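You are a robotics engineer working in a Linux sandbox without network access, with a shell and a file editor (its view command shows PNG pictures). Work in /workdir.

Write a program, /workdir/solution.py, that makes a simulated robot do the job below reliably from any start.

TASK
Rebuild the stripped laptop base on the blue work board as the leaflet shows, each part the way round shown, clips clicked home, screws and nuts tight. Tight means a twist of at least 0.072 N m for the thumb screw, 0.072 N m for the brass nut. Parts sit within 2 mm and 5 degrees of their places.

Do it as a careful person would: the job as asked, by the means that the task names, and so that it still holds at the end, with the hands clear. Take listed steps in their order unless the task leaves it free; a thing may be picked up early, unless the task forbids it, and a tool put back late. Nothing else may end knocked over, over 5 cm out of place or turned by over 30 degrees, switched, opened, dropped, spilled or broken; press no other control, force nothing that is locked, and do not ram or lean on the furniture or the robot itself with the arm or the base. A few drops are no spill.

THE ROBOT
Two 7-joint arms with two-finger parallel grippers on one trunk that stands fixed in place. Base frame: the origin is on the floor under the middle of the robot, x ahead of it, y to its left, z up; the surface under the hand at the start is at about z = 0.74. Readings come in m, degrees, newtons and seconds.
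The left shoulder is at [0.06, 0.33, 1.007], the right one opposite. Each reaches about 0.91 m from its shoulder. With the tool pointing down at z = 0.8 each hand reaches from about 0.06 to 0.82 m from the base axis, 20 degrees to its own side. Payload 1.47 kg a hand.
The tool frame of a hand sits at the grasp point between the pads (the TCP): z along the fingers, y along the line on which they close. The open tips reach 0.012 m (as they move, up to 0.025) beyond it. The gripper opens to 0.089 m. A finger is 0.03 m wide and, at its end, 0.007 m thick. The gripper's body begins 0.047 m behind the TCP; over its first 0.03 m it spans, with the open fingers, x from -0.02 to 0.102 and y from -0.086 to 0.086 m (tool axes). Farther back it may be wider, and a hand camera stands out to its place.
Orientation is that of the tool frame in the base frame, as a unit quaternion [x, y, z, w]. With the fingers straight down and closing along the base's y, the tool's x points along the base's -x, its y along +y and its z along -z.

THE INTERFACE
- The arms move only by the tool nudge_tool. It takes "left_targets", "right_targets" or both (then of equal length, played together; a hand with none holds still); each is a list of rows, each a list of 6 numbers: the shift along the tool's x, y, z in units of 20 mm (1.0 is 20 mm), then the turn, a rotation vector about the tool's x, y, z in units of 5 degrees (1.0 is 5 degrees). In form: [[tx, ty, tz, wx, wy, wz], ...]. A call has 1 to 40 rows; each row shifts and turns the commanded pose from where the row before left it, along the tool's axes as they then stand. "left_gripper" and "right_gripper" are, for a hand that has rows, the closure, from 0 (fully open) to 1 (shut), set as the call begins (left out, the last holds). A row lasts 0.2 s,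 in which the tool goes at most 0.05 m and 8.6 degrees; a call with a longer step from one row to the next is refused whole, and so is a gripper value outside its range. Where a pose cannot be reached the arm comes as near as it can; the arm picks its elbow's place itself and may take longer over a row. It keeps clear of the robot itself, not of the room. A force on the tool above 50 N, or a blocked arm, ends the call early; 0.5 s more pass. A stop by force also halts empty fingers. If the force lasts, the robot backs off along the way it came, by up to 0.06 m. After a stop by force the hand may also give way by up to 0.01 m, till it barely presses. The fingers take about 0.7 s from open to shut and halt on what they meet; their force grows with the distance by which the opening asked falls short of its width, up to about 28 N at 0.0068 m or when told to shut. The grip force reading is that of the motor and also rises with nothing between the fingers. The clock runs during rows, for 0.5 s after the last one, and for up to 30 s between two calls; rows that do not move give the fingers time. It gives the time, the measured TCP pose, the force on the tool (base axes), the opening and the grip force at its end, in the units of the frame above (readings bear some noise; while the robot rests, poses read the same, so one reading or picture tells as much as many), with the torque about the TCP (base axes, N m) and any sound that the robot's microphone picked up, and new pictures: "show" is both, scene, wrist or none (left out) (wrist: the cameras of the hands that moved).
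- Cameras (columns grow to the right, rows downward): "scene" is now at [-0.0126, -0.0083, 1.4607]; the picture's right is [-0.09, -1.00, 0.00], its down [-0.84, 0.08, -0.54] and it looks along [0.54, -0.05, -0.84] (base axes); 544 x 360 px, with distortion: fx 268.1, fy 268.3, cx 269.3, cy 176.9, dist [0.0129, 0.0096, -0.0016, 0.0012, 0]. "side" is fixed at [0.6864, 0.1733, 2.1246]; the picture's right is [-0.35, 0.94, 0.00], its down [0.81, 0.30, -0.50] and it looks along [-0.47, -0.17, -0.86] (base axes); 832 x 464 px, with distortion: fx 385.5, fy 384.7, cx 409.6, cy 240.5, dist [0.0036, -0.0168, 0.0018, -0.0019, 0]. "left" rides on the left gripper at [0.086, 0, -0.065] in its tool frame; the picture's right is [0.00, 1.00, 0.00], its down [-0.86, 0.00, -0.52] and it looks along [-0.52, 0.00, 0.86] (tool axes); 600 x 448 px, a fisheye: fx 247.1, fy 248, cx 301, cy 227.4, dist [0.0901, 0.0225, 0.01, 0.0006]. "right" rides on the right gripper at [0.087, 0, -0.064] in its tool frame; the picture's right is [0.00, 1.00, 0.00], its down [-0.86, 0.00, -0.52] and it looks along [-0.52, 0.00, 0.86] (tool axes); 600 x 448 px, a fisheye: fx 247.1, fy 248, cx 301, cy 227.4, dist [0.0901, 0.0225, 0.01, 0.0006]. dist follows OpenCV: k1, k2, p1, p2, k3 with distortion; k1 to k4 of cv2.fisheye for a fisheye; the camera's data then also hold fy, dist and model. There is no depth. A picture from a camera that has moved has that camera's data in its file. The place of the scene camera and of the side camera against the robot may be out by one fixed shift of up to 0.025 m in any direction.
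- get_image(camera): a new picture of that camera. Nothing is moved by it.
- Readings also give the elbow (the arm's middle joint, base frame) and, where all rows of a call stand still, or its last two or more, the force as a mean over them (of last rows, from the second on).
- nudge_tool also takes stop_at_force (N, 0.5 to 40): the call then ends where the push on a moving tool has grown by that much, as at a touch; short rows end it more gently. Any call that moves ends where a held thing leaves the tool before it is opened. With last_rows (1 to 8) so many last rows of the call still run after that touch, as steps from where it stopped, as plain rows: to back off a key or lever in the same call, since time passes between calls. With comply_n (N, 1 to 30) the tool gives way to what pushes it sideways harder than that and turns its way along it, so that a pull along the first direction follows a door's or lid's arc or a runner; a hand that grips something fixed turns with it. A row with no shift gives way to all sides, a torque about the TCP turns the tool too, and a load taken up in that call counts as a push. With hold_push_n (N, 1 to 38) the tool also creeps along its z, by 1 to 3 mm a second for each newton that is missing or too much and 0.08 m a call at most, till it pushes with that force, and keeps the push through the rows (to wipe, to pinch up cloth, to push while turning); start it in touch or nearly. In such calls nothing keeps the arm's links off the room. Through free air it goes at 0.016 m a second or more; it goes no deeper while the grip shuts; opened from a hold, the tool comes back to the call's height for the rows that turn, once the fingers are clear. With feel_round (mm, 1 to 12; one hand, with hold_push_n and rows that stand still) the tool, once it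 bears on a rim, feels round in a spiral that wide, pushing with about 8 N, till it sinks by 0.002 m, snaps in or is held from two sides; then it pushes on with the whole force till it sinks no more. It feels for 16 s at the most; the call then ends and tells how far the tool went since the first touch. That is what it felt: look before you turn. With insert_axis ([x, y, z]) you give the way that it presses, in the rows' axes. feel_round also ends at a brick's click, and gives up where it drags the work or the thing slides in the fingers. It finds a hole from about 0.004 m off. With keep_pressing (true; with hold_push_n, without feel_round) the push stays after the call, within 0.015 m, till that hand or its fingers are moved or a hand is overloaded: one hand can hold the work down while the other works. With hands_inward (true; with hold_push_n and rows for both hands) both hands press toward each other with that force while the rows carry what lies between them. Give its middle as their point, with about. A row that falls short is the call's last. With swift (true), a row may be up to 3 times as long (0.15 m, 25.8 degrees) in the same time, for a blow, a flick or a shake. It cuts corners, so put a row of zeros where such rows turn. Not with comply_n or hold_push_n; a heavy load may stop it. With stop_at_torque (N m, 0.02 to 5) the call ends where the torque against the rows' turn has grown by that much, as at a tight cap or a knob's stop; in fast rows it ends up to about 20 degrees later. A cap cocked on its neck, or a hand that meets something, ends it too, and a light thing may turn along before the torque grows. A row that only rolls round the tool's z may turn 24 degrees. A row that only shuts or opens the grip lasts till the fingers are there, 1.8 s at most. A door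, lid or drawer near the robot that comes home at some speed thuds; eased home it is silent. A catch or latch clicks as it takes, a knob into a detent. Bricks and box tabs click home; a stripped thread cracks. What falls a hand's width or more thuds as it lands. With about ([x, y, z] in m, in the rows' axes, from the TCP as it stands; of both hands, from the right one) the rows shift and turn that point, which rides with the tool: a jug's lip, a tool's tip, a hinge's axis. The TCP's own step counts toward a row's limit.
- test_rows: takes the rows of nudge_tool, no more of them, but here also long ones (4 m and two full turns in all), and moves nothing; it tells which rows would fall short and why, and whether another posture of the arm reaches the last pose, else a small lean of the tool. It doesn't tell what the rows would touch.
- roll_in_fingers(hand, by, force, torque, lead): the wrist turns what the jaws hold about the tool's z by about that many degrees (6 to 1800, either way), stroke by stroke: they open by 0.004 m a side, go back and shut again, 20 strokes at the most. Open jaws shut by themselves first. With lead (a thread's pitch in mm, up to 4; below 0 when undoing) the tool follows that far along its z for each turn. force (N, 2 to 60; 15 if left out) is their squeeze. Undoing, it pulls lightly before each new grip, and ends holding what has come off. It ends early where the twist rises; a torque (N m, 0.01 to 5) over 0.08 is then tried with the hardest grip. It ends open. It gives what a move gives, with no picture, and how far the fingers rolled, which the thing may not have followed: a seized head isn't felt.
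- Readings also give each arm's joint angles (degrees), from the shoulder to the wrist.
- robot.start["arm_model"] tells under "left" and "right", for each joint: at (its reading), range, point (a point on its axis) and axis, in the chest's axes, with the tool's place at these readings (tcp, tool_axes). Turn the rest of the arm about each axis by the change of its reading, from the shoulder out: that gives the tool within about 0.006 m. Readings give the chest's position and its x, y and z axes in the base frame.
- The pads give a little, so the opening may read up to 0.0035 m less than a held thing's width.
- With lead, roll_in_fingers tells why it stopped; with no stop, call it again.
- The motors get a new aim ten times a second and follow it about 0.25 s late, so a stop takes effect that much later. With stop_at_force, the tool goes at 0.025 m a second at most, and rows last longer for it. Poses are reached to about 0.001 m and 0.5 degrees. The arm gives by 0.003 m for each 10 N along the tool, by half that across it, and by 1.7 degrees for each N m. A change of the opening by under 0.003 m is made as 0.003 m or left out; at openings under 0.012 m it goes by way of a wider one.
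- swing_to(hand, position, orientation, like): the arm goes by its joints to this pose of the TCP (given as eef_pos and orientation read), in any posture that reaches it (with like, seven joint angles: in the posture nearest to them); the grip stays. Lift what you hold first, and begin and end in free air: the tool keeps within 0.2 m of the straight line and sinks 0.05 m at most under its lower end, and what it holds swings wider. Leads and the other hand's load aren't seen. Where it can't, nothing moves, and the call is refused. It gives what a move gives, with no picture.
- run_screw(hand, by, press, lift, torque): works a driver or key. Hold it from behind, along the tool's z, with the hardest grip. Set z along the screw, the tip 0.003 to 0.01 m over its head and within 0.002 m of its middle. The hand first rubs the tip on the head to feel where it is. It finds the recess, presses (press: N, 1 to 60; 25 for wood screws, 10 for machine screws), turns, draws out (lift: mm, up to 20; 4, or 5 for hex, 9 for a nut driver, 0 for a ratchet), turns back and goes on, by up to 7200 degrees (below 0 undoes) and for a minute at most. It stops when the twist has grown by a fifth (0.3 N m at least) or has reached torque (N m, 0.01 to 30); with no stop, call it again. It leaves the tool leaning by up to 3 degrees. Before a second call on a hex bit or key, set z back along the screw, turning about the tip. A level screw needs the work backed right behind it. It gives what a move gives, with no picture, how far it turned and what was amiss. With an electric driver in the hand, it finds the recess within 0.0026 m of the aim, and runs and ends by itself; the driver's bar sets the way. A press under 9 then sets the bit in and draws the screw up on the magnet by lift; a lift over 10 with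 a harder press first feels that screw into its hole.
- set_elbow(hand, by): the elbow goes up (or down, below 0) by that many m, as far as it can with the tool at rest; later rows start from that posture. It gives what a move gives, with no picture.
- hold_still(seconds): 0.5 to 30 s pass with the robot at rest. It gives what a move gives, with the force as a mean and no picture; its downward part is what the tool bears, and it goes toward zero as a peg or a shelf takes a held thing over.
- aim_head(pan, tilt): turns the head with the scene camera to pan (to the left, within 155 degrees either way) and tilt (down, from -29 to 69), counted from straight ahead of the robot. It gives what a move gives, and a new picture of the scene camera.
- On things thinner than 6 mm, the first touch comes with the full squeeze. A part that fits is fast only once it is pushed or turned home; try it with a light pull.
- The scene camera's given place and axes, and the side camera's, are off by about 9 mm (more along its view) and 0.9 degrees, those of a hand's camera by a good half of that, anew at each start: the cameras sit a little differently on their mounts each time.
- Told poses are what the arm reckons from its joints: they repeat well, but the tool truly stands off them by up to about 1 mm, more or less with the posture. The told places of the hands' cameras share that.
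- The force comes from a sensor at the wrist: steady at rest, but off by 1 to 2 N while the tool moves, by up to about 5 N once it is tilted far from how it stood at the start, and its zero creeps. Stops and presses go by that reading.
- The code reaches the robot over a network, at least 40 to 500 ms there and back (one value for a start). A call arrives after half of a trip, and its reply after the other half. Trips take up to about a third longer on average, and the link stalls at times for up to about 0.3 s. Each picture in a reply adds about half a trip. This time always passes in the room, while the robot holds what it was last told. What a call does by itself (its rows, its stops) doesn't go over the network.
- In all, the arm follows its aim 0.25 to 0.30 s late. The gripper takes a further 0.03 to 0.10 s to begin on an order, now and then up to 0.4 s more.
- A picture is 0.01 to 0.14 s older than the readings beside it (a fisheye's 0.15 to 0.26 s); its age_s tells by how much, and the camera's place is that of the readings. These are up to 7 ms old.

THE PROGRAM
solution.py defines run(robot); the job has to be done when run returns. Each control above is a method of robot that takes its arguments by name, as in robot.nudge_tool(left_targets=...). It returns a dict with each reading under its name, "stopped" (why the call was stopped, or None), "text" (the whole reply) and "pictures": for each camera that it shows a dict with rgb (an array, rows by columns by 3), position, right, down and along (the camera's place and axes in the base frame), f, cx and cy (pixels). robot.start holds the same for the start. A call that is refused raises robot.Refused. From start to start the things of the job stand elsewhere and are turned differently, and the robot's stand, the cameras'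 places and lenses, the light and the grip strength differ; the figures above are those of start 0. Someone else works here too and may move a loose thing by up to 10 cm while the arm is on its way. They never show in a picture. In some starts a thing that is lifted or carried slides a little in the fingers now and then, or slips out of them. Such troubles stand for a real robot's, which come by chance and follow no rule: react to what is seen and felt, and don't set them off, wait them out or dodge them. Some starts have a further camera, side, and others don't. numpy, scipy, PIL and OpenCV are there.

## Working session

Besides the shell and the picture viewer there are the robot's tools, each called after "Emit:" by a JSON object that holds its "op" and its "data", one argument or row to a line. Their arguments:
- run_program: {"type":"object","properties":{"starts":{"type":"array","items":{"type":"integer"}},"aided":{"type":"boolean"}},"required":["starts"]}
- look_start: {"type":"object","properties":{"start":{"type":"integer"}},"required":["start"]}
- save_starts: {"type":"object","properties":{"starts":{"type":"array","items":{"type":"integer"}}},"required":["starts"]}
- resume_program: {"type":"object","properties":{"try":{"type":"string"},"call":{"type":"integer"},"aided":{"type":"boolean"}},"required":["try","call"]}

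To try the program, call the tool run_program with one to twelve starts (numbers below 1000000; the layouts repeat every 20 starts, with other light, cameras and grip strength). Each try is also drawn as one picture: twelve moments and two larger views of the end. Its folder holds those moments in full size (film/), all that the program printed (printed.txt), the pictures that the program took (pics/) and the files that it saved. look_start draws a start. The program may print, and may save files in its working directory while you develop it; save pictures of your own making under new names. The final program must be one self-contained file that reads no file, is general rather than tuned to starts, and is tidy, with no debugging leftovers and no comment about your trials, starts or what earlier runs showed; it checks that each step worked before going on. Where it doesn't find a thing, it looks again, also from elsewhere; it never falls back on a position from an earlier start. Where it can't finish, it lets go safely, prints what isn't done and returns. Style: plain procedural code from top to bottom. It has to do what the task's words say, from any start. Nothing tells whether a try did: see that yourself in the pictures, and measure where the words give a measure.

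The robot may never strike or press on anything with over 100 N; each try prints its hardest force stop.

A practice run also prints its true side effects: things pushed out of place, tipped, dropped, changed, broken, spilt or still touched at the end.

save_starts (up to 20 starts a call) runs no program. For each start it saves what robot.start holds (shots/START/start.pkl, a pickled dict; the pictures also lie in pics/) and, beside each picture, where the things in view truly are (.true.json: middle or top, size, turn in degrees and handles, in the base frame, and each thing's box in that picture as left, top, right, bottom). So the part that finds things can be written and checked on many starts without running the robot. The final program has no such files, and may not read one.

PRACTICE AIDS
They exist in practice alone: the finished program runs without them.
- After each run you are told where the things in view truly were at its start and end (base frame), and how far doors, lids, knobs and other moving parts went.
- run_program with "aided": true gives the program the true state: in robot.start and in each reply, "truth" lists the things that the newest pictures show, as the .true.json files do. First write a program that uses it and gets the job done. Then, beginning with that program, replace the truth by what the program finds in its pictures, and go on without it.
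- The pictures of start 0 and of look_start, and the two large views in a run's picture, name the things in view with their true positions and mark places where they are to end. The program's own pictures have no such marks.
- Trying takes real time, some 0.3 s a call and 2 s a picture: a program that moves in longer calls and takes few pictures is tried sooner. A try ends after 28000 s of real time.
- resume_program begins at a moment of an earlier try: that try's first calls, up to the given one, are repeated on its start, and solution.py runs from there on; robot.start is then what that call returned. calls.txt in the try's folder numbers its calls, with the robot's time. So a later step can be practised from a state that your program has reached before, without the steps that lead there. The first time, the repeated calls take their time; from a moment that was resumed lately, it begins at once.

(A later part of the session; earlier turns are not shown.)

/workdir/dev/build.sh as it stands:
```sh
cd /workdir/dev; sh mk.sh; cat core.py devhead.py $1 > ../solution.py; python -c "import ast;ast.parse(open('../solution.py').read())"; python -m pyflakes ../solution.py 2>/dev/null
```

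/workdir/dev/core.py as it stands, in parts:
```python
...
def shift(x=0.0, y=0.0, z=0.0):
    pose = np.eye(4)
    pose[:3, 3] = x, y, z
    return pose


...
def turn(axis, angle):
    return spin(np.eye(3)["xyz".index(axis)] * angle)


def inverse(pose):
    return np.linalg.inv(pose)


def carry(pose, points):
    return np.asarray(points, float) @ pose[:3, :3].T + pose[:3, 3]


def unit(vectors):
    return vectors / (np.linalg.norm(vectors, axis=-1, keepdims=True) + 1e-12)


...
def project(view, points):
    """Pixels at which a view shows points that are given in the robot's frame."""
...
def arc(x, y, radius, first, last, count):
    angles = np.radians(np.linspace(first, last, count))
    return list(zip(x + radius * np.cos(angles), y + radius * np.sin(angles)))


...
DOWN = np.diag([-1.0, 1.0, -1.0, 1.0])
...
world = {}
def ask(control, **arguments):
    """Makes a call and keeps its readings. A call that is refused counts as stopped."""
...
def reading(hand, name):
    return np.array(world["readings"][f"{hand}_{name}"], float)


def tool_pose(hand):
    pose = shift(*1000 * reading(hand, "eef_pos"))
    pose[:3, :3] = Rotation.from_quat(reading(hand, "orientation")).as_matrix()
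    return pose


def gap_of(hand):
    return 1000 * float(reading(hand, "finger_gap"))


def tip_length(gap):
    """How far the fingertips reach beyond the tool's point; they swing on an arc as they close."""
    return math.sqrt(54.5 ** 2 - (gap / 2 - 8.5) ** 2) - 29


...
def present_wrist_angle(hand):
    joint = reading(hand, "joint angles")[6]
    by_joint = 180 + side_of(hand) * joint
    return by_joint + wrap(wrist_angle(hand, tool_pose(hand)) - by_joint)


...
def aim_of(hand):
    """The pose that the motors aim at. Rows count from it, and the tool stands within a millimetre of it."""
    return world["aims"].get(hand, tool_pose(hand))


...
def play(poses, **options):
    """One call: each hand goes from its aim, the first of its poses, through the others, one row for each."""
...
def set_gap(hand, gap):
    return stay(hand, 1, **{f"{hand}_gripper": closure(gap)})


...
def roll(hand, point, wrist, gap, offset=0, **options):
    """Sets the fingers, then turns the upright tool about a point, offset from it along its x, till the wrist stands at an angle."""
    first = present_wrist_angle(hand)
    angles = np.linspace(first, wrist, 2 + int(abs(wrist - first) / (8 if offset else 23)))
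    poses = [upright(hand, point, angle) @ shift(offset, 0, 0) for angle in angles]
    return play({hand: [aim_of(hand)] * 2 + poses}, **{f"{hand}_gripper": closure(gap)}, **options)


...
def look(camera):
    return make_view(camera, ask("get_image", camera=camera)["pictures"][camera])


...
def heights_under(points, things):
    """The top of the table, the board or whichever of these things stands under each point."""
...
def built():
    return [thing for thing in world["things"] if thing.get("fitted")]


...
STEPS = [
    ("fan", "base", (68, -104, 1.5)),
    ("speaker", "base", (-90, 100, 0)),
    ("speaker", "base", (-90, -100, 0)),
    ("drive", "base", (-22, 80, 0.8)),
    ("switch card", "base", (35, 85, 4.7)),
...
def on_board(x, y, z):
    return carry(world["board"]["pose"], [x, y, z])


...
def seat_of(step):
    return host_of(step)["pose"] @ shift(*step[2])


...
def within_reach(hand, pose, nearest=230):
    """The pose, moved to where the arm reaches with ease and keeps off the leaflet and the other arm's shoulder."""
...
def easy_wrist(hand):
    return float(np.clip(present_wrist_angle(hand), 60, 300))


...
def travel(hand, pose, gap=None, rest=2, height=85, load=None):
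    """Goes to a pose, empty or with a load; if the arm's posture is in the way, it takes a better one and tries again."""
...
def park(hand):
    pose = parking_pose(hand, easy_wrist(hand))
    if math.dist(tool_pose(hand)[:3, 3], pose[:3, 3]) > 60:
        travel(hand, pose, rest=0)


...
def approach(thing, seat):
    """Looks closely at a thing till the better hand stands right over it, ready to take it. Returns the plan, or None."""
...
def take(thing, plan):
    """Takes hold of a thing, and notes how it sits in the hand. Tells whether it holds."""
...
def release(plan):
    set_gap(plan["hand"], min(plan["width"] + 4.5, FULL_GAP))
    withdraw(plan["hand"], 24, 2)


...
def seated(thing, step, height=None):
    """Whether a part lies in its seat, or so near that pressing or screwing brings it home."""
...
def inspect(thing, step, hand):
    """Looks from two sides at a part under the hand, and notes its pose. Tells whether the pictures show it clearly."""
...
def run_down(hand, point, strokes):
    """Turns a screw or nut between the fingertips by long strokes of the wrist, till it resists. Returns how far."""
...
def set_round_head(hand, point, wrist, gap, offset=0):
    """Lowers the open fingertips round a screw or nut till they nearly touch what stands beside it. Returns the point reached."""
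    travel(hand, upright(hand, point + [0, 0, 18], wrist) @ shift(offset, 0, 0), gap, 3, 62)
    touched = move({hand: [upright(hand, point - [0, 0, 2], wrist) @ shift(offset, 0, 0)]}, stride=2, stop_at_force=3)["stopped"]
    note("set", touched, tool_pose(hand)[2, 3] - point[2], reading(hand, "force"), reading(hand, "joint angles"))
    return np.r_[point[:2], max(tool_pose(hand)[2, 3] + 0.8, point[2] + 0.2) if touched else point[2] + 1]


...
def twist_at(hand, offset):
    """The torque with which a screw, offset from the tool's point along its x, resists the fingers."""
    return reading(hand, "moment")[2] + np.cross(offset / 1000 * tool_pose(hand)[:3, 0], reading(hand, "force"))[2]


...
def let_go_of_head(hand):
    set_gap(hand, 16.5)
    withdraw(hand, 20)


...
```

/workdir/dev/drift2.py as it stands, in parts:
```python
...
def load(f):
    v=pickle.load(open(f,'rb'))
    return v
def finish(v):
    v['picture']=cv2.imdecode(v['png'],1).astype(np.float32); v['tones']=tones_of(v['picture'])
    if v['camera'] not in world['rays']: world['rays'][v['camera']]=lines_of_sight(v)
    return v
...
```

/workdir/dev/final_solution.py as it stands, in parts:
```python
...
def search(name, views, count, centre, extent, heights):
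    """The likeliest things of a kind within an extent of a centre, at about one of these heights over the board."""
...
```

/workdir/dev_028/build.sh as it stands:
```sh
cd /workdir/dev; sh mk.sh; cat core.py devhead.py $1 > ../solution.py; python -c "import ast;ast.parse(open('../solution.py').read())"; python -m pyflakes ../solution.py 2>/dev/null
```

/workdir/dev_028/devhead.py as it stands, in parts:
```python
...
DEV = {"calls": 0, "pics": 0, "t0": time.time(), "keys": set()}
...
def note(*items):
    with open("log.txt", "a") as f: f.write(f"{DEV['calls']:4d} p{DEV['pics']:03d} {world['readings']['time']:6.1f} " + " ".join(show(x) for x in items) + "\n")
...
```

```bash
cd /workdir; cp dev/final_solution.py solution.py; cut -c1-220 runs/030_start315/log.txt; cat runs/030_start315/printed.txt
```

```text
 407 p003  831.2 host base [-1.11 -0.65 -0.12] [-0.07  0.03 -0.12] 0.63
 407 p003  831.2 CHECK switch card [[ 0.05 -3.03 -0.57] r[-0.3  0.3  0.1]] 0.71 3.34 TRUE [35. 81.  9.] yaw -90.0 tilt 0
 407 p003  831.2 insp True False
 409 p004  835.1 examined switch card 1 3.55 0.71 [[624.68 102.74 755.35] r[ 0.9 -0.7  0.1]] level 3.49 [[624.65 102.71 755.46] r[ 0.  -0.   0.1]] []
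 409 p004  835.1 plan left put [[ 0.   -0.   28.66] r[ 127.3 -127.3    0. ]] 20 3.25 False False
 411 p005  837.7 examined switch card 2 2.96 0.65 [[624.7  102.74 755.11] r[ 0.3 -0.5  0.2]] level 2.98 [[624.68 102.73 755.1 ] r[ 0.  -0.   0.2]] []
 411 p005  837.7 plan left put [[-0.    0.   28.66] r[-127.3  127.3   -0. ]] 20 3.22 False False
 413 p005  841.0 down 0.04 [-0.37 -0.32 -0.04] 19.60 [0.8 0.2 0.4]
 414 p005  842.0 shut [[0.47 0.52 0.14] r[ 0.  -0.2 -0. ]] 14.00 [ 0.9 -0.3  0.2] 23.7
 415 p006  842.0 in hand [-0.    0.4  -0.43] [0.09 0.18 0.13]
 415 p006  842.0 take True
 416 p006  843.2 shove 1 [-0.1  0.1  0. ] [ 3.6 -2.1  0.2] 14.00
 418 p007  844.5 shove 2 [-0.1  0.1  0. ] [ 4.1 -3.4  0.1] 14.00
 420 p008  845.7 shove 3 [-0.3  0.9 -0.2] [ 4.2 -3.6  0.1] 14.00
 422 p009  846.9 shove 4 [-0.3  0.9 -0.2] [ 5.3 -5.2 -0.1] 14.00
 424 p010  848.1 shove 5 [-0.4  1.  -0.2] [ 5.8 -6.3 -0.1] 14.00
 426 p011  849.4 shove 6.50 [-0.5  1.1 -0.2] [ 7.  -7.5  0.1] 14.00
 428 p012  850.6 shove 8 [-0.5  1.2 -0.2] [  8.6 -10.6  -0.1] 14.00
 435 p015  857.6 host base [-0.13  1.96 -0.12] [-0.01 -0.14  0.01] 0.58
 435 p015  857.6 CHECK switch card [[ 0.06 -2.98 -0.75] r[ 0.5 -0.3  0.2]] 0.68 3.07 TRUE [34. 82.  9.] yaw -90.0 tilt 0
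 435 p015  857.6 insp True False
 436 p015  860.9 END
```

```bash
cd /workdir/dev; python - <<'E'
from drift2 import *
world.update(rays={})
T=[]
for n in (2,3,5,6,12,14):
    v=finish(load(f'/workdir/runs/030_start315/p{n:03d}.pkl'))
    c=project(v,np.array([[624.7,103.5,757.]]))[0].round().astype(int)
    im=cv2.copyMakeBorder(v['picture'][...,::-1].astype(np.uint8),100,100,100,100,0)[c[1]+30:c[1]+170,c[0]+30:c[0]+170]
    T.append(cv2.resize(im,None,fx=3,fy=3,interpolation=cv2.INTER_CUBIC))
cv2.imwrite('/tmp/c.png',np.vstack([np.hstack(T[:3]),np.hstack(T[3:])]))
E
```

```text
(no output)
```

View /tmp/c.png

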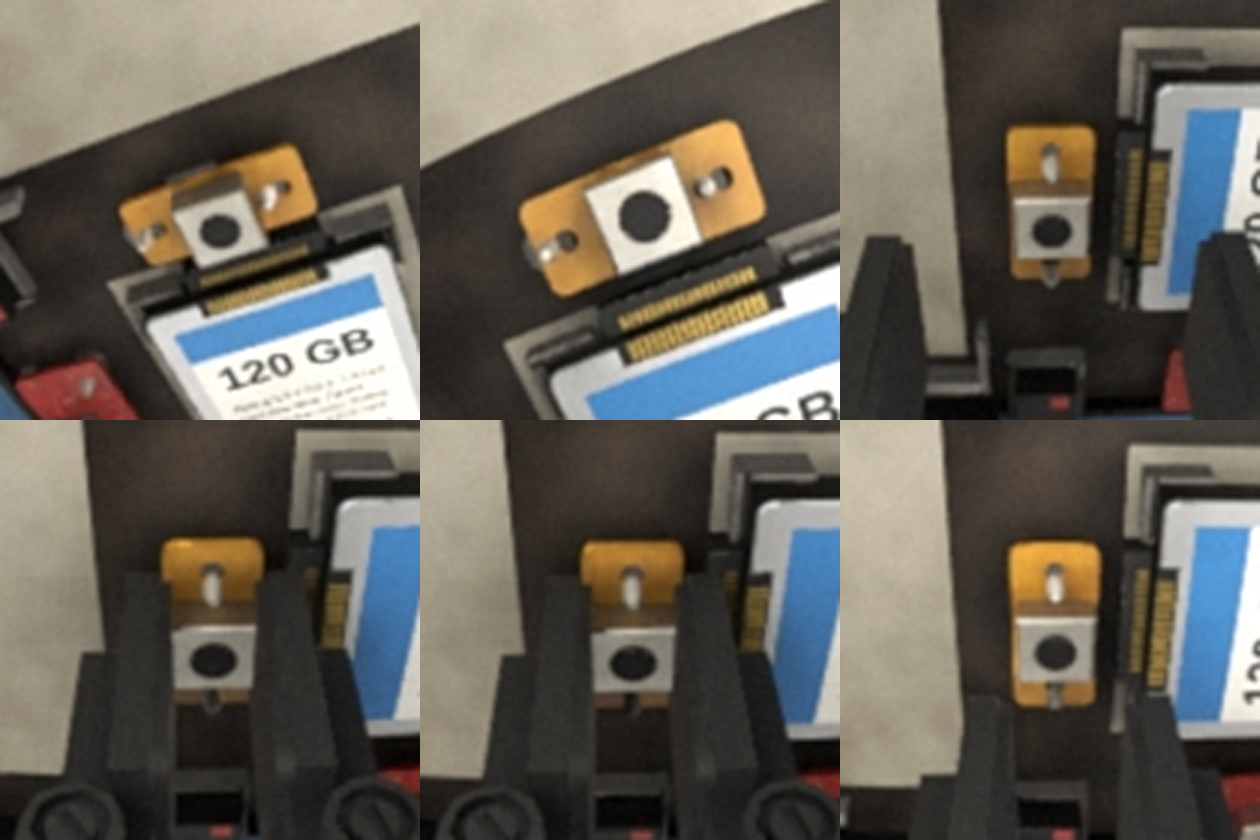

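```bash
cd /workdir/dev; cat > x315.txt <<'E'
thing = [t for t in world["things"] if t["name"] == "switch card"][0]; step = STEPS[4]
thing["fitted"] = False; thing["pose"] = shift(0, -3, 0) @ thing["pose"]
hand = "left"; park("right")
plan = approach(thing, seat_of(step)); hand = plan["hand"]
note("take", take(thing, plan))
start = aim_of(hand); t0 = tool_pose(hand); way = unit(np.r_[(seat_of(step) - thing["pose"])[:2, 3], 0])
def go(pose, tag):
    play({hand: [world["cmd"]] + [pose] * 2}); world["cmd"] = pose
    note(tag, inverse(t0) @ tool_pose(hand), (tool_pose(hand) - t0)[:3, 3], reading(hand, "force"), reading(hand, "moment"), gap_of(hand))
world["cmd"] = start
globals().update(hand=hand, t0=t0, go=go)
for d in (2, 4, 6, 8, 10):
    go(shift(0, 0, d) @ start, "lift %d" % d)
look(hand)
go(shift(0, 0, 5) @ start, "back"); go(start, "back")
for d in (4, 8, 12, 16, 20, 24, 28):
    go(shift(*d * way) @ start, "shove %d" % d)
    if np.linalg.norm(reading(hand, "force")) > 33: break
look(hand)
go(shift(*3 * way) @ start, "back"); world["aims"].pop(hand)
release(plan); note("insp", inspect(thing, step, hand), seated(thing, step))
E
python mkrun.py "{15:[$(python -c "print(repr(open('x315.txt').read()))")]}" 3000 15=028_start315/state_8.pkl && sh build.sh e_run.py
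```

```text
(no output)
```

Emit:
{"op": "resume_program", "data": {
  "try": "028_start315",
  "call": 400,
  "aided": true
}}

```text
start 315: the program ran to its end; ended at 858 s after 32 calls; force stops 0; side effects: none; picture: runs/031_start315/film.png
truly, at the start (base frame, m): laptop speaker middle [0.44, 0.387, 0.754], turned 1.0 degrees; laptop speaker middle [0.373, 0.289, 0.748], turned 87.0 degrees; red port card middle [0.525, 0.225, 0.76], turned -90.0 degrees; orange switch card middle [0.518, 0.365, 0.76], turned -90.0 degrees; laptop mainboard middle [0.658, -0.27, 0.77], turned -90.0 degrees; socket processor middle [0.435, -0.052, 0.757], turned -90.0 degrees; laptop heat sink middle [0.484, -0.215, 0.761], turned -67.0 degrees; laptop fan middle [0.517, -0.349, 0.753], turned -40.0 degrees; power jack middle [0.641, 0.421, 0.754], turned 61.0 degrees; small drive middle [0.609, 0.248, 0.752], turned -13.0 degrees; thumb screw middle [0.613, 0.453, 0.754], turned -128.0 degrees; thumb screw middle [0.45, 0.439, 0.754], turned 136.0 degrees; brass nut middle [0.413, -0.298, 0.753], turned 100.0 degrees; brass nut middle [0.482, -0.419, 0.753], turned 75.0 degrees; laptop memory middle [0.435, 0.138, 0.758], turned -90.0 degrees; laptop memory middle [0.435, 0.036, 0.758], turned -90.0 degrees
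truly, at the end (base frame, m): laptop speaker middle [0.498, 0.13, 0.757], turned -90.0 degrees; laptop speaker middle [0.499, -0.07, 0.757], turned -90.0 degrees; red port card middle [0.563, 0.164, 0.76], turned -89.0 degrees; orange switch card middle [0.623, 0.113, 0.76], turned -89.0 degrees; laptop mainboard middle [0.57, -0.028, 0.766], turned -90.0 degrees; socket processor middle [0.433, -0.042, 0.757], turned -90.0 degrees; laptop heat sink middle [0.483, -0.204, 0.761], turned -67.0 degrees; laptop fan middle [0.651, -0.073, 0.756], turned -89.0 degrees; power jack middle [0.623, 0.169, 0.758], turned -90.0 degrees; small drive middle [0.566, 0.111, 0.757], turned -90.0 degrees; thumb screw middle [0.524, 0.052, 0.762], turned -130.0 degrees; brass nut middle [0.412, -0.288, 0.753], turned 101.0 degrees; brass nut middle [0.482, -0.408, 0.753], turned 75.0 degrees; laptop memory middle [0.432, 0.148, 0.758], turned -90.0 degrees; laptop memory middle [0.433, 0.046, 0.758], turned -90.0 degrees; radio card middle [0.433, -0.108, 0.757], turned -90.0 degrees
```

```bash
cd /workdir; d=$(ls -d runs/*_start315 | tail -1); awk '/take/,0' $d/log.txt | cut -c1-220; cat $d/printed.txt
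```

```text
 409 p003  832.7 take True
 410 p003  833.9 lift 2 [[ 0.1 -0.2  0. ] r[-0.1  0.1  0. ]] [-0.2  0.1  0. ] [ 0.7 -0.6 -3.7] [-0.02  0.02  0.05] 14.00
 411 p003  834.9 lift 4 [[ 0.1  0.1 -2.9] r[-0.1  0.2 -0. ]] [0.1 0.1 2.9] [-0.2 -0.7 -3.9] [ 0.14 -0.05  0.05] 14.00
 412 p003  835.9 lift 6 [[ 0.   0.  -4.3] r[-0.1  0.2 -0. ]] [0.  0.  4.3] [-0.1 -0.3 -4.1] [ 0.06 -0.02  0.04] 14.00
 413 p003  837.0 lift 8 [[ 0.3  0.2 -7.3] r[-0.1  0.2 -0. ]] [0.2 0.3 7.3] [-0.1 -0.2 -4.4] [0.1  0.   0.04] 14.00
 414 p003  838.0 lift 10 [[ 0.2  0.  -8.6] r[-0.1  0.2 -0. ]] [0.  0.2 8.6] [-0.2 -0.7 -4.3] [ 0.17 -0.03  0.06] 14.00
 416 p004  839.2 back [[ 0.7  0.5 -4.1] r[ 0.1 -0.1  0. ]] [0.5 0.7 4.1] [ 0.   0.9 -3.3] [-0.13  0.08  0.01] 14.00
 417 p004  840.2 back [[0.8 0.8 0. ] r[-0.1 -0.2 -0. ]] [0.8 0.8 0. ] [ 0.6  0.4 -2.4] [-0.1   0.    0.03] 14.00
 418 p004  841.2 shove 4 [[1.2 0.3 0. ] r[-0.1 -0.2 -0. ]] [0.3 1.2 0. ] [ 2.2 -4.2 -2.4] [0.07 0.07 0.12] 14.00
 419 p004  842.3 shove 8 [[ 1.3 -0.1 -0.2] r[-0.3 -0.3  0.2]] [-0.1  1.3  0.2] [ 3.9 -9.5 -4.5] [ 0.03 -0.04  0.09] 14.00
 420 p004  843.3 shove 12 [[ 1.5 -0.2 -0.2] r[-0.4 -0.7  0.3]] [-0.2  1.5  0.2] [  6.1 -14.3  -6.1] [-0.1  -0.06  0.11] 14.00
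 421 p004  844.3 shove 16 [[ 7.11 -1.88 -0.4 ] r[-0.2 -0.9  0.3]] [-1.9  7.1  0.4] [  2.7 -11.5  -4.1] [-0.22 -0.01  0.14] 14.00
 422 p004  845.3 shove 20 [[ 7.21 -1.98 -0.4 ] r[-0.3 -1.   0.5]] [-2.   7.2  0.4] [  4.9 -16.5  -6. ] [-0.15 -0.12  0.14] 14.00
 423 p004  846.4 shove 24 [[12.71 -2.96 -0.7 ] r[-0.3 -1.   0.3]] [-3.  12.7  0.7] [  1.6 -12.7  -4.4] [-0.23 -0.18  0.09] 14.00
 424 p004  847.4 shove 28 [[13.21 -2.96 -1.2 ] r[-0.2 -1.2  0.6]] [-3.  13.2  1.2] [  3.5 -17.2  -4.4] [-0.25  0.01  0.16] 14.00
 426 p005  848.6 back [[11.5  -1.67 -0.1 ] r[ 0.6  0.7 -0.3]] [-1.7 11.5  0.1] [-8.8 11.2  4.5] [0.16 0.15 0.06] 14.00
 431 p007  854.0 host base [-1.79 -0.08  0.36] [0.   0.01 0.22] 0.33
 431 p007  854.0 CHECK switch card [[ 0.6  -3.58 -3.34] r[-0.4  0.   0.5]] 0.13 -2.08 TRUE [33. 93.  9.] yaw -89.0 tilt 0
 431 p007  854.0 insp False False
 432 p007  858.0 END
```

```bash
cd /workdir; printf 'def run(robot):\n    print(robot.start["text"])\n' > solution.py; sed -n 362,378p runs/028_start315/calls.txt | tr '\n' ';'
```

```text
362 690.2 s nudge_tool;363 691.3 s nudge_tool;364 693.5 s swing_to;365 694.7 s nudge_tool;366 699.6 s nudge_tool;367 699.7 s get_image;368 702.0 s nudge_tool;369 702.1 s get_image;370 705.1 s nudge_tool;371 709.5 s nudge_tool;372 711.1 s nudge_tool;373 711.9 s nudge_tool;374 713.4 s nudge_tool;375 715.2 s nudge_tool;376 716.8 s nudge_tool;377 719.6 s nudge_tool;378 722.9 s nudge_tool;
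```

Emit:
{"op": "resume_program", "data": {
  "try": "028_start315",
  "call": 377
}}

```text
start 315: the program ran to its end; ended at 720 s after 0 calls; force stops 0; side effects: none; picture: runs/032_start315/film.png
truly, at the start (base frame, m): laptop speaker middle [0.44, 0.387, 0.754], turned 1.0 degrees; laptop speaker middle [0.373, 0.289, 0.748], turned 87.0 degrees; red port card middle [0.525, 0.225, 0.76], turned -90.0 degrees; orange switch card middle [0.518, 0.365, 0.76], turned -90.0 degrees; laptop mainboard middle [0.658, -0.27, 0.77], turned -90.0 degrees; socket processor middle [0.435, -0.052, 0.757], turned -90.0 degrees; laptop heat sink middle [0.484, -0.215, 0.761], turned -67.0 degrees; laptop fan middle [0.517, -0.349, 0.753], turned -40.0 degrees; power jack middle [0.641, 0.421, 0.754], turned 61.0 degrees; small drive middle [0.609, 0.248, 0.752], turned -13.0 degrees; thumb screw middle [0.613, 0.453, 0.754], turned -128.0 degrees; thumb screw middle [0.45, 0.439, 0.754], turned 136.0 degrees; brass nut middle [0.413, -0.298, 0.753], turned 100.0 degrees; brass nut middle [0.482, -0.419, 0.753], turned 75.0 degrees; laptop memory middle [0.435, 0.138, 0.758], turned -90.0 degrees; laptop memory middle [0.435, 0.036, 0.758], turned -90.0 degrees
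truly, at the end (base frame, m): laptop speaker middle [0.5, 0.119, 0.757], turned -90.0 degrees; laptop speaker middle [0.5, -0.081, 0.757], turned -90.0 degrees; red port card middle [0.564, 0.153, 0.76], turned -90.0 degrees; orange switch card middle [0.624, 0.104, 0.76], turned -90.0 degrees; laptop mainboard middle [0.571, -0.039, 0.766], turned -90.0 degrees; socket processor middle [0.435, -0.052, 0.757], turned -90.0 degrees; laptop heat sink middle [0.484, -0.215, 0.761], turned -67.0 degrees; laptop fan middle [0.652, -0.085, 0.756], turned -90.0 degrees; power jack middle [0.625, 0.158, 0.758], turned -90.0 degrees; small drive middle [0.567, 0.099, 0.757], turned -90.0 degrees; thumb screw middle [0.614, 0.452, 0.754], turned -43.0 degrees; thumb screw middle [0.525, 0.041, 0.764], turned -104.0 degrees; brass nut middle [0.413, -0.298, 0.753], turned 101.0 degrees; brass nut middle [0.482, -0.419, 0.753], turned 75.0 degrees; laptop memory middle [0.435, 0.138, 0.758], turned -90.0 degrees; laptop memory middle [0.435, 0.036, 0.758], turned -90.0 degrees
time: 719.6
left_eef_pos: [0.4029, 0.519, 0.899]
left_orientation: [0.268, 0.963, 0.001, 0.0]
left_force: [0.2, 0.0, 0.2]
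left_moment: [0.0, 0.05, 0.02]
left_finger_gap: 0.022
left_grasp_force: 0.1
left_joint angles: [-44.8, -10.1, 15.7, 139.5, 3.5, 50.3, 117.3]
left_elbow: [0.069, 0.3191, 1.3042]
right_eef_pos: [0.5257, 0.0408, 0.7888]
right_orientation: [0.758, -0.653, 0.0, -0.001]
right_force: [0.5, 1.0, 0.3]
right_moment: [-0.14, 0.07, 0.0]
right_finger_gap: 0.0172
right_grasp_force: 0.1
right_joint angles: [57.6, 38.7, -22.8, 96.3, 18.8, 48.7, 108.3]
right_elbow: [0.1951, -0.154, 1.2061]
right joints allow a turn about the tool's z of: [80.0, -320.0]
chest position: [-0.0001, -0.0001, 1.007]
chest axes: [[1.0, 0.0, 0.0], [0.0, 1.0, 0.0], [0.0, 0.0, 1.0]]
head pan, tilt: [4.5, 52.8]
```

Emit:
{"op": "resume_program", "data": {
  "try": "028_start315",
  "call": 393
}}

```text
start 315: the program ran to its end; ended at 779 s after 0 calls; force stops 0; side effects: lt screw is still touched; picture: runs/033_start315/film.png
truly, at the start (base frame, m): laptop speaker middle [0.44, 0.387, 0.754], turned 1.0 degrees; laptop speaker middle [0.373, 0.289, 0.748], turned 87.0 degrees; red port card middle [0.525, 0.225, 0.76], turned -90.0 degrees; orange switch card middle [0.518, 0.365, 0.76], turned -90.0 degrees; laptop mainboard middle [0.658, -0.27, 0.77], turned -90.0 degrees; socket processor middle [0.435, -0.052, 0.757], turned -90.0 degrees; laptop heat sink middle [0.484, -0.215, 0.761], turned -67.0 degrees; laptop fan middle [0.517, -0.349, 0.753], turned -40.0 degrees; power jack middle [0.641, 0.421, 0.754], turned 61.0 degrees; small drive middle [0.609, 0.248, 0.752], turned -13.0 degrees; thumb screw middle [0.613, 0.453, 0.754], turned -128.0 degrees; thumb screw middle [0.45, 0.439, 0.754], turned 136.0 degrees; brass nut middle [0.413, -0.298, 0.753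], turned 100.0 degrees; brass nut middle [0.482, -0.419, 0.753], turned 75.0 degrees; laptop memory middle [0.435, 0.138, 0.758], turned -90.0 degrees; laptop memory middle [0.435, 0.036, 0.758], turned -90.0 degrees
truly, at the end (base frame, m): laptop speaker middle [0.5, 0.119, 0.757], turned -90.0 degrees; laptop speaker middle [0.5, -0.081, 0.757], turned -90.0 degrees; red port card middle [0.564, 0.153, 0.76], turned -90.0 degrees; orange switch card middle [0.625, 0.104, 0.76], turned -90.0 degrees; laptop mainboard middle [0.571, -0.039, 0.766], turned -90.0 degrees; socket processor middle [0.435, -0.052, 0.757], turned -90.0 degrees; laptop heat sink middle [0.484, -0.215, 0.761], turned -67.0 degrees; laptop fan middle [0.652, -0.085, 0.756], turned -90.0 degrees; power jack middle [0.626, 0.158, 0.758], turned -90.0 degrees; small drive middle [0.568, 0.099, 0.757], turned -90.0 degrees; thumb screw middle [0.526, 0.041, 0.762], turned -118.0 degrees; brass nut middle [0.413, -0.298, 0.753], turned 101.0 degrees; brass nut middle [0.482, -0.419, 0.753], turned 75.0 degrees; laptop memory middle [0.435, 0.138, 0.758], turned -90.0 degrees; laptop memory middle [0.435, 0.036, 0.758], turned -90.0 degrees; radio card middle [0.435, -0.118, 0.757], turned -90.0 degrees
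time: 779.1
left_eef_pos: [0.403, 0.519, 0.8989]
left_orientation: [0.268, 0.963, 0.001, 0.0]
left_force: [-0.1, -0.3, 0.0]
left_moment: [0.07, 0.0, 0.01]
left_finger_gap: 0.022
left_grasp_force: 0.1
left_joint angles: [-44.7, -10.1, 15.6, 139.5, 3.5, 50.3, 117.3]
left_elbow: [0.069, 0.3191, 1.3042]
right_eef_pos: [0.5256, 0.0413, 0.7914]
right_orientation: [-0.699, 0.715, 0.001, 0.001]
right_force: [0.1, 1.3, 0.3]
right_moment: [-0.06, 0.05, 0.02]
right_finger_gap: 0.0125
right_grasp_force: 17.1
right_joint angles: [58.6, 38.7, -24.0, 96.1, 19.8, 49.3, 117.5]
right_elbow: [0.1931, -0.153, 1.2061]
right joints allow a turn about the tool's z of: [70.0, -330.0]
chest position: [-0.0001, -0.0001, 1.007]
chest axes: [[1.0, 0.0, 0.0], [0.0, 1.0, 0.0], [0.0, 0.0, 1.0]]
head pan, tilt: [4.5, 52.8]
```

Emit:
{"op": "resume_program", "data": {
  "try": "028_start315",
  "call": 394
}}

```text
start 315: the program ran to its end; ended at 782 s after 0 calls; force stops 0; side effects: none; picture: runs/034_start315/film.png
truly, at the start (base frame, m): laptop speaker middle [0.44, 0.387, 0.754], turned 1.0 degrees; laptop speaker middle [0.373, 0.289, 0.748], turned 87.0 degrees; red port card middle [0.525, 0.225, 0.76], turned -90.0 degrees; orange switch card middle [0.518, 0.365, 0.76], turned -90.0 degrees; laptop mainboard middle [0.658, -0.27, 0.77], turned -90.0 degrees; socket processor middle [0.435, -0.052, 0.757], turned -90.0 degrees; laptop heat sink middle [0.484, -0.215, 0.761], turned -67.0 degrees; laptop fan middle [0.517, -0.349, 0.753], turned -40.0 degrees; power jack middle [0.641, 0.421, 0.754], turned 61.0 degrees; small drive middle [0.609, 0.248, 0.752], turned -13.0 degrees; thumb screw middle [0.613, 0.453, 0.754], turned -128.0 degrees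; thumb screw middle [0.45, 0.439, 0.754], turned 136.0 degrees; brass nut middle [0.413, -0.298, 0.753], turned 100.0 degrees; brass nut middle [0.482, -0.419, 0.753], turned 75.0 degrees; laptop memory middle [0.435, 0.138, 0.758], turned -90.0 degrees; laptop memory middle [0.435, 0.036, 0.758], turned -90.0 degrees
truly, at the end (base frame, m): laptop speaker middle [0.5, 0.119, 0.757], turned -90.0 degrees; laptop speaker middle [0.5, -0.081, 0.757], turned -90.0 degrees; red port card middle [0.564, 0.153, 0.76], turned -90.0 degrees; orange switch card middle [0.625, 0.104, 0.76], turned -90.0 degrees; laptop mainboard middle [0.571, -0.039, 0.766], turned -90.0 degrees; socket processor middle [0.435, -0.052, 0.757], turned -90.0 degrees; laptop heat sink middle [0.484, -0.215, 0.761], turned -67.0 degrees; laptop fan middle [0.652, -0.085, 0.756], turned -90.0 degrees; power jack middle [0.626, 0.158, 0.758], turned -90.0 degrees; small drive middle [0.568, 0.099, 0.757], turned -90.0 degrees; thumb screw middle [0.526, 0.041, 0.762], turned -118.0 degrees; brass nut middle [0.413, -0.298, 0.753], turned 101.0 degrees; brass nut middle [0.482, -0.419, 0.753], turned 75.0 degrees; laptop memory middle [0.435, 0.138, 0.758], turned -90.0 degrees; laptop memory middle [0.435, 0.036, 0.758], turned -90.0 degrees; radio card middle [0.435, -0.118, 0.757], turned -90.0 degrees
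time: 781.8
left_eef_pos: [0.403, 0.519, 0.899]
left_orientation: [0.268, 0.963, 0.001, 0.0]
left_force: [0.0, -0.3, 0.2]
left_moment: [0.05, 0.01, 0.01]
left_finger_gap: 0.022
left_grasp_force: 0.1
left_joint angles: [-44.7, -10.1, 15.6, 139.5, 3.5, 50.3, 117.3]
left_elbow: [0.069, 0.3191, 1.3042]
right_eef_pos: [0.5256, 0.0412, 0.7912]
right_orientation: [0.872, 0.49, 0.001, 0.0]
right_force: [0.0, 0.6, 0.4]
right_moment: [-0.07, 0.0, 0.01]
right_finger_gap: 0.0192
right_grasp_force: 0.1
right_joint angles: [34.9, 36.1, 4.4, 96.7, -3.6, 47.3, -17.9]
right_elbow: [0.2341, -0.204, 1.2131]
right joints allow a turn about the tool's z of: [220.0, -180.0]
chest position: [-0.0001, -0.0001, 1.007]
chest axes: [[1.0, 0.0, 0.0], [0.0, 1.0, 0.0], [0.0, 0.0, 1.0]]
head pan, tilt: [4.5, 52.8]
```

Emit:
{"op": "resume_program", "data": {
  "try": "028_start315",
  "call": 395
}}

```text
start 315: the program ran to its end; ended at 799 s after 0 calls; force stops 0; side effects: none; picture: runs/035_start315/film.png
truly, at the start (base frame, m): laptop speaker middle [0.44, 0.387, 0.754], turned 1.0 degrees; laptop speaker middle [0.373, 0.289, 0.748], turned 87.0 degrees; red port card middle [0.525, 0.225, 0.76], turned -90.0 degrees; orange switch card middle [0.518, 0.365, 0.76], turned -90.0 degrees; laptop mainboard middle [0.658, -0.27, 0.77], turned -90.0 degrees; socket processor middle [0.435, -0.052, 0.757], turned -90.0 degrees; laptop heat sink middle [0.484, -0.215, 0.761], turned -67.0 degrees; laptop fan middle [0.517, -0.349, 0.753], turned -40.0 degrees; power jack middle [0.641, 0.421, 0.754], turned 61.0 degrees; small drive middle [0.609, 0.248, 0.752], turned -13.0 degrees; thumb screw middle [0.613, 0.453, 0.754], turned -128.0 degrees; thumb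 screw middle [0.45, 0.439, 0.754], turned 136.0 degrees; brass nut middle [0.413, -0.298, 0.753], turned 100.0 degrees; brass nut middle [0.482, -0.419, 0.753], turned 75.0 degrees; laptop memory middle [0.435, 0.138, 0.758], turned -90.0 degrees; laptop memory middle [0.435, 0.036, 0.758], turned -90.0 degrees
truly, at the end (base frame, m): laptop speaker middle [0.5, 0.119, 0.757], turned -90.0 degrees; laptop speaker middle [0.5, -0.081, 0.757], turned -90.0 degrees; red port card middle [0.565, 0.153, 0.76], turned -90.0 degrees; orange switch card middle [0.625, 0.104, 0.76], turned -90.0 degrees; laptop mainboard middle [0.571, -0.039, 0.766], turned -90.0 degrees; socket processor middle [0.435, -0.052, 0.757], turned -90.0 degrees; laptop heat sink middle [0.484, -0.215, 0.761], turned -67.0 degrees; laptop fan middle [0.652, -0.085, 0.756], turned -90.0 degrees; power jack middle [0.626, 0.158, 0.758], turned -90.0 degrees; small drive middle [0.568, 0.1, 0.757], turned -90.0 degrees; thumb screw middle [0.526, 0.042, 0.762], turned -119.0 degrees; brass nut middle [0.413, -0.298, 0.753], turned 101.0 degrees; brass nut middle [0.482, -0.419, 0.753], turned 75.0 degrees; laptop memory middle [0.435, 0.138, 0.758], turned -90.0 degrees; laptop memory middle [0.435, 0.036, 0.758], turned -90.0 degrees; radio card middle [0.435, -0.118, 0.757], turned -90.0 degrees
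time: 798.8
left_eef_pos: [0.403, 0.519, 0.8989]
left_orientation: [0.268, 0.963, 0.001, 0.0]
left_force: [-0.2, 0.0, 0.2]
left_mean force: [-0.13, -0.2, -0.03]
left_moment: [0.02, -0.02, 0.01]
left_finger_gap: 0.022
left_grasp_force: 0.1
left_joint angles: [-44.7, -10.1, 15.6, 139.5, 3.5, 50.3, 117.3]
left_elbow: [0.0689, 0.3191, 1.304]
right_eef_pos: [0.5256, 0.0409, 0.7924]
right_orientation: [0.922, 0.387, 0.002, -0.002]
right_force: [0.0, 0.7, 0.7]
right_mean force: [0.12, 0.67, 0.82]
right_moment: [-0.08, 0.0, 0.0]
right_finger_gap: 0.0188
right_grasp_force: 0.1
right_joint angles: [36.7, 35.8, 2.2, 96.9, -1.5, 47.1, -6.0]
right_elbow: [0.23, -0.201, 1.214]
chest position: [-0.0001, -0.0001, 1.007]
chest axes: [[1.0, 0.0, 0.0], [0.0, 1.0, 0.0], [0.0, 0.0, 1.0]]
head pan, tilt: [4.5, 52.8]
fingers rolled: 2.0
strokes: 2
stopped: the twist at the wrist rose to the torque asked for
```

Emit:
{"op": "resume_program", "data": {
  "try": "028_start315",
  "call": 396
}}

```text
start 315: the program ran to its end; ended at 800 s after 0 calls; force stops 0; side effects: none; picture: runs/036_start315/film.png
truly, at the start (base frame, m): laptop speaker middle [0.44, 0.387, 0.754], turned 1.0 degrees; laptop speaker middle [0.373, 0.289, 0.748], turned 87.0 degrees; red port card middle [0.525, 0.225, 0.76], turned -90.0 degrees; orange switch card middle [0.518, 0.365, 0.76], turned -90.0 degrees; laptop mainboard middle [0.658, -0.27, 0.77], turned -90.0 degrees; socket processor middle [0.435, -0.052, 0.757], turned -90.0 degrees; laptop heat sink middle [0.484, -0.215, 0.761], turned -67.0 degrees; laptop fan middle [0.517, -0.349, 0.753], turned -40.0 degrees; power jack middle [0.641, 0.421, 0.754], turned 61.0 degrees; small drive middle [0.609, 0.248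, 0.752], turned -13.0 degrees; thumb screw middle [0.613, 0.453, 0.754], turned -128.0 degrees; thumb screw middle [0.45, 0.439, 0.754], turned 136.0 degrees; brass nut middle [0.413, -0.298, 0.753], turned 100.0 degrees; brass nut middle [0.482, -0.419, 0.753], turned 75.0 degrees; laptop memory middle [0.435, 0.138, 0.758], turned -90.0 degrees; laptop memory middle [0.435, 0.036, 0.758], turned -90.0 degrees
truly, at the end (base frame, m): laptop speaker middle [0.5, 0.119, 0.757], turned -90.0 degrees; laptop speaker middle [0.5, -0.081, 0.757], turned -90.0 degrees; red port card middle [0.565, 0.153, 0.76], turned -90.0 degrees; orange switch card middle [0.625, 0.104, 0.76], turned -90.0 degrees; laptop mainboard middle [0.571, -0.039, 0.766], turned -90.0 degrees; socket processor middle [0.435, -0.052, 0.757], turned -90.0 degrees; laptop heat sink middle [0.484, -0.215, 0.761], turned -67.0 degrees; laptop fan middle [0.652, -0.085, 0.756], turned -90.0 degrees; power jack middle [0.626, 0.158, 0.758], turned -90.0 degrees; small drive middle [0.568, 0.1, 0.757], turned -90.0 degrees; thumb screw middle [0.526, 0.042, 0.762], turned -119.0 degrees; brass nut middle [0.413, -0.298, 0.753], turned 101.0 degrees; brass nut middle [0.482, -0.419, 0.753], turned 75.0 degrees; laptop memory middle [0.435, 0.138, 0.758], turned -90.0 degrees; laptop memory middle [0.435, 0.036, 0.758], turned -90.0 degrees; radio card middle [0.435, -0.118, 0.757], turned -90.0 degrees
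time: 800.3
left_eef_pos: [0.403, 0.519, 0.8989]
left_orientation: [0.268, 0.963, 0.001, 0.0]
left_force: [-0.1, -0.3, 0.0]
left_moment: [0.06, 0.01, 0.01]
left_finger_gap: 0.022
left_grasp_force: 0.1
left_joint angles: [-44.7, -10.1, 15.6, 139.5, 3.5, 50.3, 117.3]
left_elbow: [0.069, 0.3191, 1.3042]
right_eef_pos: [0.5259, 0.0416, 0.7905]
right_orientation: [0.997, 0.074, -0.001, 0.001]
right_force: [0.2, 0.5, 0.5]
right_moment: [-0.06, 0.03, 0.0]
right_finger_gap: 0.0188
right_grasp_force: 0.1
right_joint angles: [42.6, 36.4, -4.8, 96.2, 3.7, 47.7, 27.7]
right_elbow: [0.2221, -0.187, 1.2121]
right joints allow a turn about the tool's z of: [170.0, -230.0]
chest position: [-0.0001, -0.0001, 1.007]
chest axes: [[1.0, 0.0, 0.0], [0.0, 1.0, 0.0], [0.0, 0.0, 1.0]]
head pan, tilt: [4.5, 52.8]
```

Emit:
{"op": "resume_program", "data": {
  "try": "028_start315",
  "call": 397
}}

```text
start 315: the program ran to its end; ended at 813 s after 0 calls; force stops 0; side effects: none; picture: runs/037_start315/film.png
truly, at the start (base frame, m): laptop speaker middle [0.44, 0.387, 0.754], turned 1.0 degrees; laptop speaker middle [0.373, 0.289, 0.748], turned 87.0 degrees; red port card middle [0.525, 0.225, 0.76], turned -90.0 degrees; orange switch card middle [0.518, 0.365, 0.76], turned -90.0 degrees; laptop mainboard middle [0.658, -0.27, 0.77], turned -90.0 degrees; socket processor middle [0.435, -0.052, 0.757], turned -90.0 degrees; laptop heat sink middle [0.484, -0.215, 0.761], turned -67.0 degrees; laptop fan middle [0.517, -0.349, 0.753], turned -40.0 degrees; power jack middle [0.641, 0.421, 0.754], turned 61.0 degrees; small drive middle [0.609, 0.248, 0.752], turned -13.0 degrees; thumb screw middle [0.613, 0.453, 0.754], turned -128.0 degrees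; thumb screw middle [0.45, 0.439, 0.754], turned 136.0 degrees; brass nut middle [0.413, -0.298, 0.753], turned 100.0 degrees; brass nut middle [0.482, -0.419, 0.753], turned 75.0 degrees; laptop memory middle [0.435, 0.138, 0.758], turned -90.0 degrees; laptop memory middle [0.435, 0.036, 0.758], turned -90.0 degrees
truly, at the end (base frame, m): laptop speaker middle [0.5, 0.119, 0.757], turned -90.0 degrees; laptop speaker middle [0.5, -0.081, 0.757], turned -90.0 degrees; red port card middle [0.565, 0.153, 0.76], turned -90.0 degrees; orange switch card middle [0.625, 0.101, 0.76], turned -90.0 degrees; laptop mainboard middle [0.571, -0.039, 0.766], turned -90.0 degrees; socket processor middle [0.435, -0.052, 0.757], turned -90.0 degrees; laptop heat sink middle [0.484, -0.215, 0.761], turned -67.0 degrees; laptop fan middle [0.652, -0.085, 0.756], turned -90.0 degrees; power jack middle [0.626, 0.158, 0.758], turned -90.0 degrees; small drive middle [0.568, 0.099, 0.757], turned -90.0 degrees; thumb screw middle [0.526, 0.041, 0.762], turned -130.0 degrees; brass nut middle [0.413, -0.298, 0.753], turned 101.0 degrees; brass nut middle [0.482, -0.419, 0.753], turned 75.0 degrees; laptop memory middle [0.435, 0.138, 0.758], turned -90.0 degrees; laptop memory middle [0.435, 0.036, 0.758], turned -90.0 degrees; radio card middle [0.435, -0.118, 0.757], turned -90.0 degrees
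time: 812.6
left_eef_pos: [0.403, 0.519, 0.899]
left_orientation: [0.268, 0.963, 0.001, 0.0]
left_force: [0.1, -0.1, -0.1]
left_mean force: [-0.14, -0.18, 0.0]
left_moment: [0.02, 0.03, 0.01]
left_finger_gap: 0.022
left_grasp_force: 0.1
left_joint angles: [-44.7, -10.1, 15.6, 139.5, 3.5, 50.3, 117.3]
left_elbow: [0.0689, 0.3191, 1.304]
right_eef_pos: [0.526, 0.0413, 0.7903]
right_orientation: [1.0, -0.026, -0.001, 0.001]
right_force: [0.2, 0.8, 0.5]
right_mean force: [0.24, 0.79, 0.44]
right_moment: [-0.1, 0.03, 0.0]
right_finger_gap: 0.0188
right_grasp_force: 0.1
right_joint angles: [44.2, 36.5, -6.7, 96.2, 5.4, 47.7, 38.2]
right_elbow: [0.219, -0.184, 1.212]
chest position: [-0.0001, -0.0001, 1.007]
chest axes: [[1.0, 0.0, 0.0], [0.0, 1.0, 0.0], [0.0, 0.0, 1.0]]
head pan, tilt: [4.5, 52.8]
fingers rolled: 2.0
strokes: 2
stopped: the twist at the wrist rose to the torque asked for
```

```bash
cd /workdir/dev; cp final_solution.py ../solution.py; python - <<'E'
import pickle,numpy as np,re
R={**pickle.load(open('/tmp/a.pkl','rb')),**pickle.load(open('/tmp/b.pkl','rb'))}
runs=sorted({r for r,_,_ in R})
def change(r,k):
    c=[]
    for i in (4,5):
        if (r,k,i) in R and (r,k+1,i) in R:
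            v,w=R[r,k,i],R[r,k+1,i]
            if v[4]==w[4] and min(v[3],w[3])>.5: c.append(np.sqrt((v[0]-w[0])**2+(v[1]-w[1])**2+((v[2]-w[2])*0.3)**2))
    return np.sqrt(np.mean(np.square(c))) if c else None
for k in (7,8,9,10,12,13,14,17):
    c=[x for x in (change(r,k) for r in runs) if x is not None]
    if c: print(k,len(c),np.percentile(c,[25,50,75,90,100]).round(2))
rows=[]
for r in runs:
    L=open(f'/workdir/runs/{r}/log.txt').read()
    for k in (8,9):
        m=re.search(rf'STEP {k} (.*?)STATE {k}',L,re.S); c=change(r,k)
        if m and c is not None:
            t=m[1]; rows.append((c,r,k,len(re.findall(' stroke ',t)),re.findall(r'fingers rolled: (-?[\d.]+)',t),len(re.findall(' edge ',t)),len(re.findall('torque grew',t))))
rows.sort(reverse=True)
for x in rows[:16]+rows[-8:]: print(f'{x[0]:.2f}',*x[1:])
a=[x[0] for x in rows if x[4]]; b=[x[0] for x in rows if x[5]]
print('roll',len(a),np.percentile(a,[50,75,90]).round(2),'edge',len(b),np.percentile(b,[50,75,90]).round(2))
E
```

```text
7 1 [0.14 0.14 0.14 0.14 0.14]
8 25 [0.27 0.33 0.39 0.56 0.73]
9 24 [0.17 0.22 0.38 0.47 2.05]
10 14 [0.1  0.11 0.16 0.18 0.22]
12 25 [0.16 0.2  0.28 0.36 0.47]
13 22 [0.12 0.16 0.23 0.34 0.4 ]
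14 8 [0.1  0.16 0.22 0.28 0.36]
17 12 [0.13 0.15 0.22 0.25 0.3 ]
2.05 017_start144 9 3 [] 25 6
0.73 023_start274 8 7 ['120.0', '120.0', '10.0', '12.0'] 0 1
0.66 017_start155 8 8 ['2.0', '1.0'] 0 0
0.58 017_start147 8 8 ['2.0', '31.0', '1.0'] 0 1
0.53 017_start140 8 10 ['120.0', '120.0', '120.0', '120.0', '1.0', '1.0'] 0 4
0.50 017_start155 9 2 [] 19 3
0.48 017_start158 9 3 [] 22 7
0.44 017_start142 9 4 [] 15 1
0.44 023_start220 8 8 ['38.0', '18.0'] 0 0
0.43 023_start220 9 3 [] 38 5
0.43 023_start276 8 8 ['11.0', '21.0'] 0 0
0.39 017_start144 8 8 ['1.0', '1.0'] 0 1
0.39 017_start158 8 8 ['60.0', '1.0'] 0 0
0.39 018_start171 8 8 ['2.0', '21.0'] 0 0
0.38 023_start274 9 3 [] 37 9
0.38 023_start217 8 10 ['120.0', '21.0', '12.0'] 0 0
0.18 023_start233 8 8 ['42.0', '22.0'] 0 0
0.17 023_start252 9 2 [] 22 6
0.17 023_start276 9 3 [] 23 6
0.15 023_start209 9 3 [] 37 13
0.14 018_start171 9 3 [] 32 8
0.13 023_start233 9 3 [] 19 5
0.10 018_start166 9 3 [] 37 13
0.10 017_start147 9 3 [] 17 5
roll 24 [0.34 0.4  0.57] edge 24 [0.22 0.38 0.47]
```

```bash
cd /workdir/dev; ls ../runs | grep ^023 | tr '\n' ' '; cat > xj.txt <<'E'
def watch(tag):
    look("left")
    T = DEV["last"] or []
    T = T["things"] if isinstance(T, dict) else T
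    near = [t for t in T if "screw" in t["name"] and abs(t["centre"][2] - 0.763) < 0.004]
    note("WATCH", tag, [(t["centre"], t.get("turn", t.get("yaw"))) for t in near] if near and ("turn" in near[0] or "yaw" in near[0]) else near[:1], "tw", twist_at("right", 0), gap_of("right"), present_wrist_angle("right"))
def tighten(step, hand):
    seat = seat_of(step)
    if hand != "right":
        park(hand); hand = "right"
    travel("left", within_reach("left", shift(*on_board(-50, 275, 110)) @ turn("z", 180) @ DOWN), 0)
    swept = carry(seat, [(*point, 0) for radius in (12, 18, 24) for point in arc(0, 0, radius, 0, 355, 72)])
    height = max(heights_under(swept, built()).max() - seat[2, 3], 4)
    point = set_round_head(hand, seat[:3, 3] + [0, 0, height + tip_length(12)], easy_wrist(hand), 19)
    watch("start")
    for k in range(9):
        run_down(hand, point, 1); watch("D")
    rng = np.random.default_rng(world["layout"])
    order = "BBBCCCAAA" + "".join(rng.permutation(list("AAAABBBBCCCCDDDD")))
    if world["layout"] % 3 == 0: order = "S" + order
    for m in order:
        if time.time() - DEV["t0"] > 3500: break
        wrist = float(rng.uniform(130, 230))
        if m == "A":
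            roll(hand, point, wrist, 19); ask("roll_in_fingers", hand=hand, by=120, force=25, torque=0.12, lead=0.05)
        elif m == "B":
            roll(hand, point, wrist, 19); ask("roll_in_fingers", hand=hand, by=120, force=20, lead=0.05)
        elif m == "C":
            roll(hand, point, wrist + 40, 16.5); world["aims"].pop(hand); t0 = twist_at(hand, 0)
            roll(hand, point, wrist - 45, 4, stop_at_torque=0.12); note("C", wrist + 40 - present_wrist_angle(hand), twist_at(hand, 0) - t0)
        elif m == "D":
            run_down(hand, point, 1)
        else:
            roll(hand, point, wrist, 19); world["aims"].pop(hand); watch("s0"); set_gap(hand, 4); watch("s0")
            for a in range(1, 8):
                play({hand: [aim_of(hand)] + [aim_of(hand) @ turn("z", 3)] * 2}); watch("s")
        watch(m)
    let_go_of_head(hand)
    return True
globals().update(watch=watch, tighten=tighten)
E
python - <<'E'
import pickle
v=pickle.load(open('/workdir/runs/023_start250/p100.pkl','rb')); T=v['truth']; T=T['things'] if isinstance(T,dict) else T; print(T[0])
E
S=$(cd ../runs; for d in 023*; do n=${d#023_start}; echo -n "$((n%20))f=$d/state_stock.pkl "; done); python mkrun.py "{L:[4,5,7,$(python -c "print(repr(open('xj.txt').read()))"),8] for L in range(20)}" 4200 $S && sh build.sh e_run.py
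```

```text
023_start161 023_start163 023_start205 023_start209 023_start217 023_start220 023_start227 023_start233 023_start250 023_start252 023_start274 023_start276 {'name': 'laptop speaker', 'centre': [0.5, -0.08, 0.757], 'size': [0.07, 0.016, 0.013], 'yaw': 90.0, 'tilt': 0, 'foot_top_z': [0.751, 0.764]}
```

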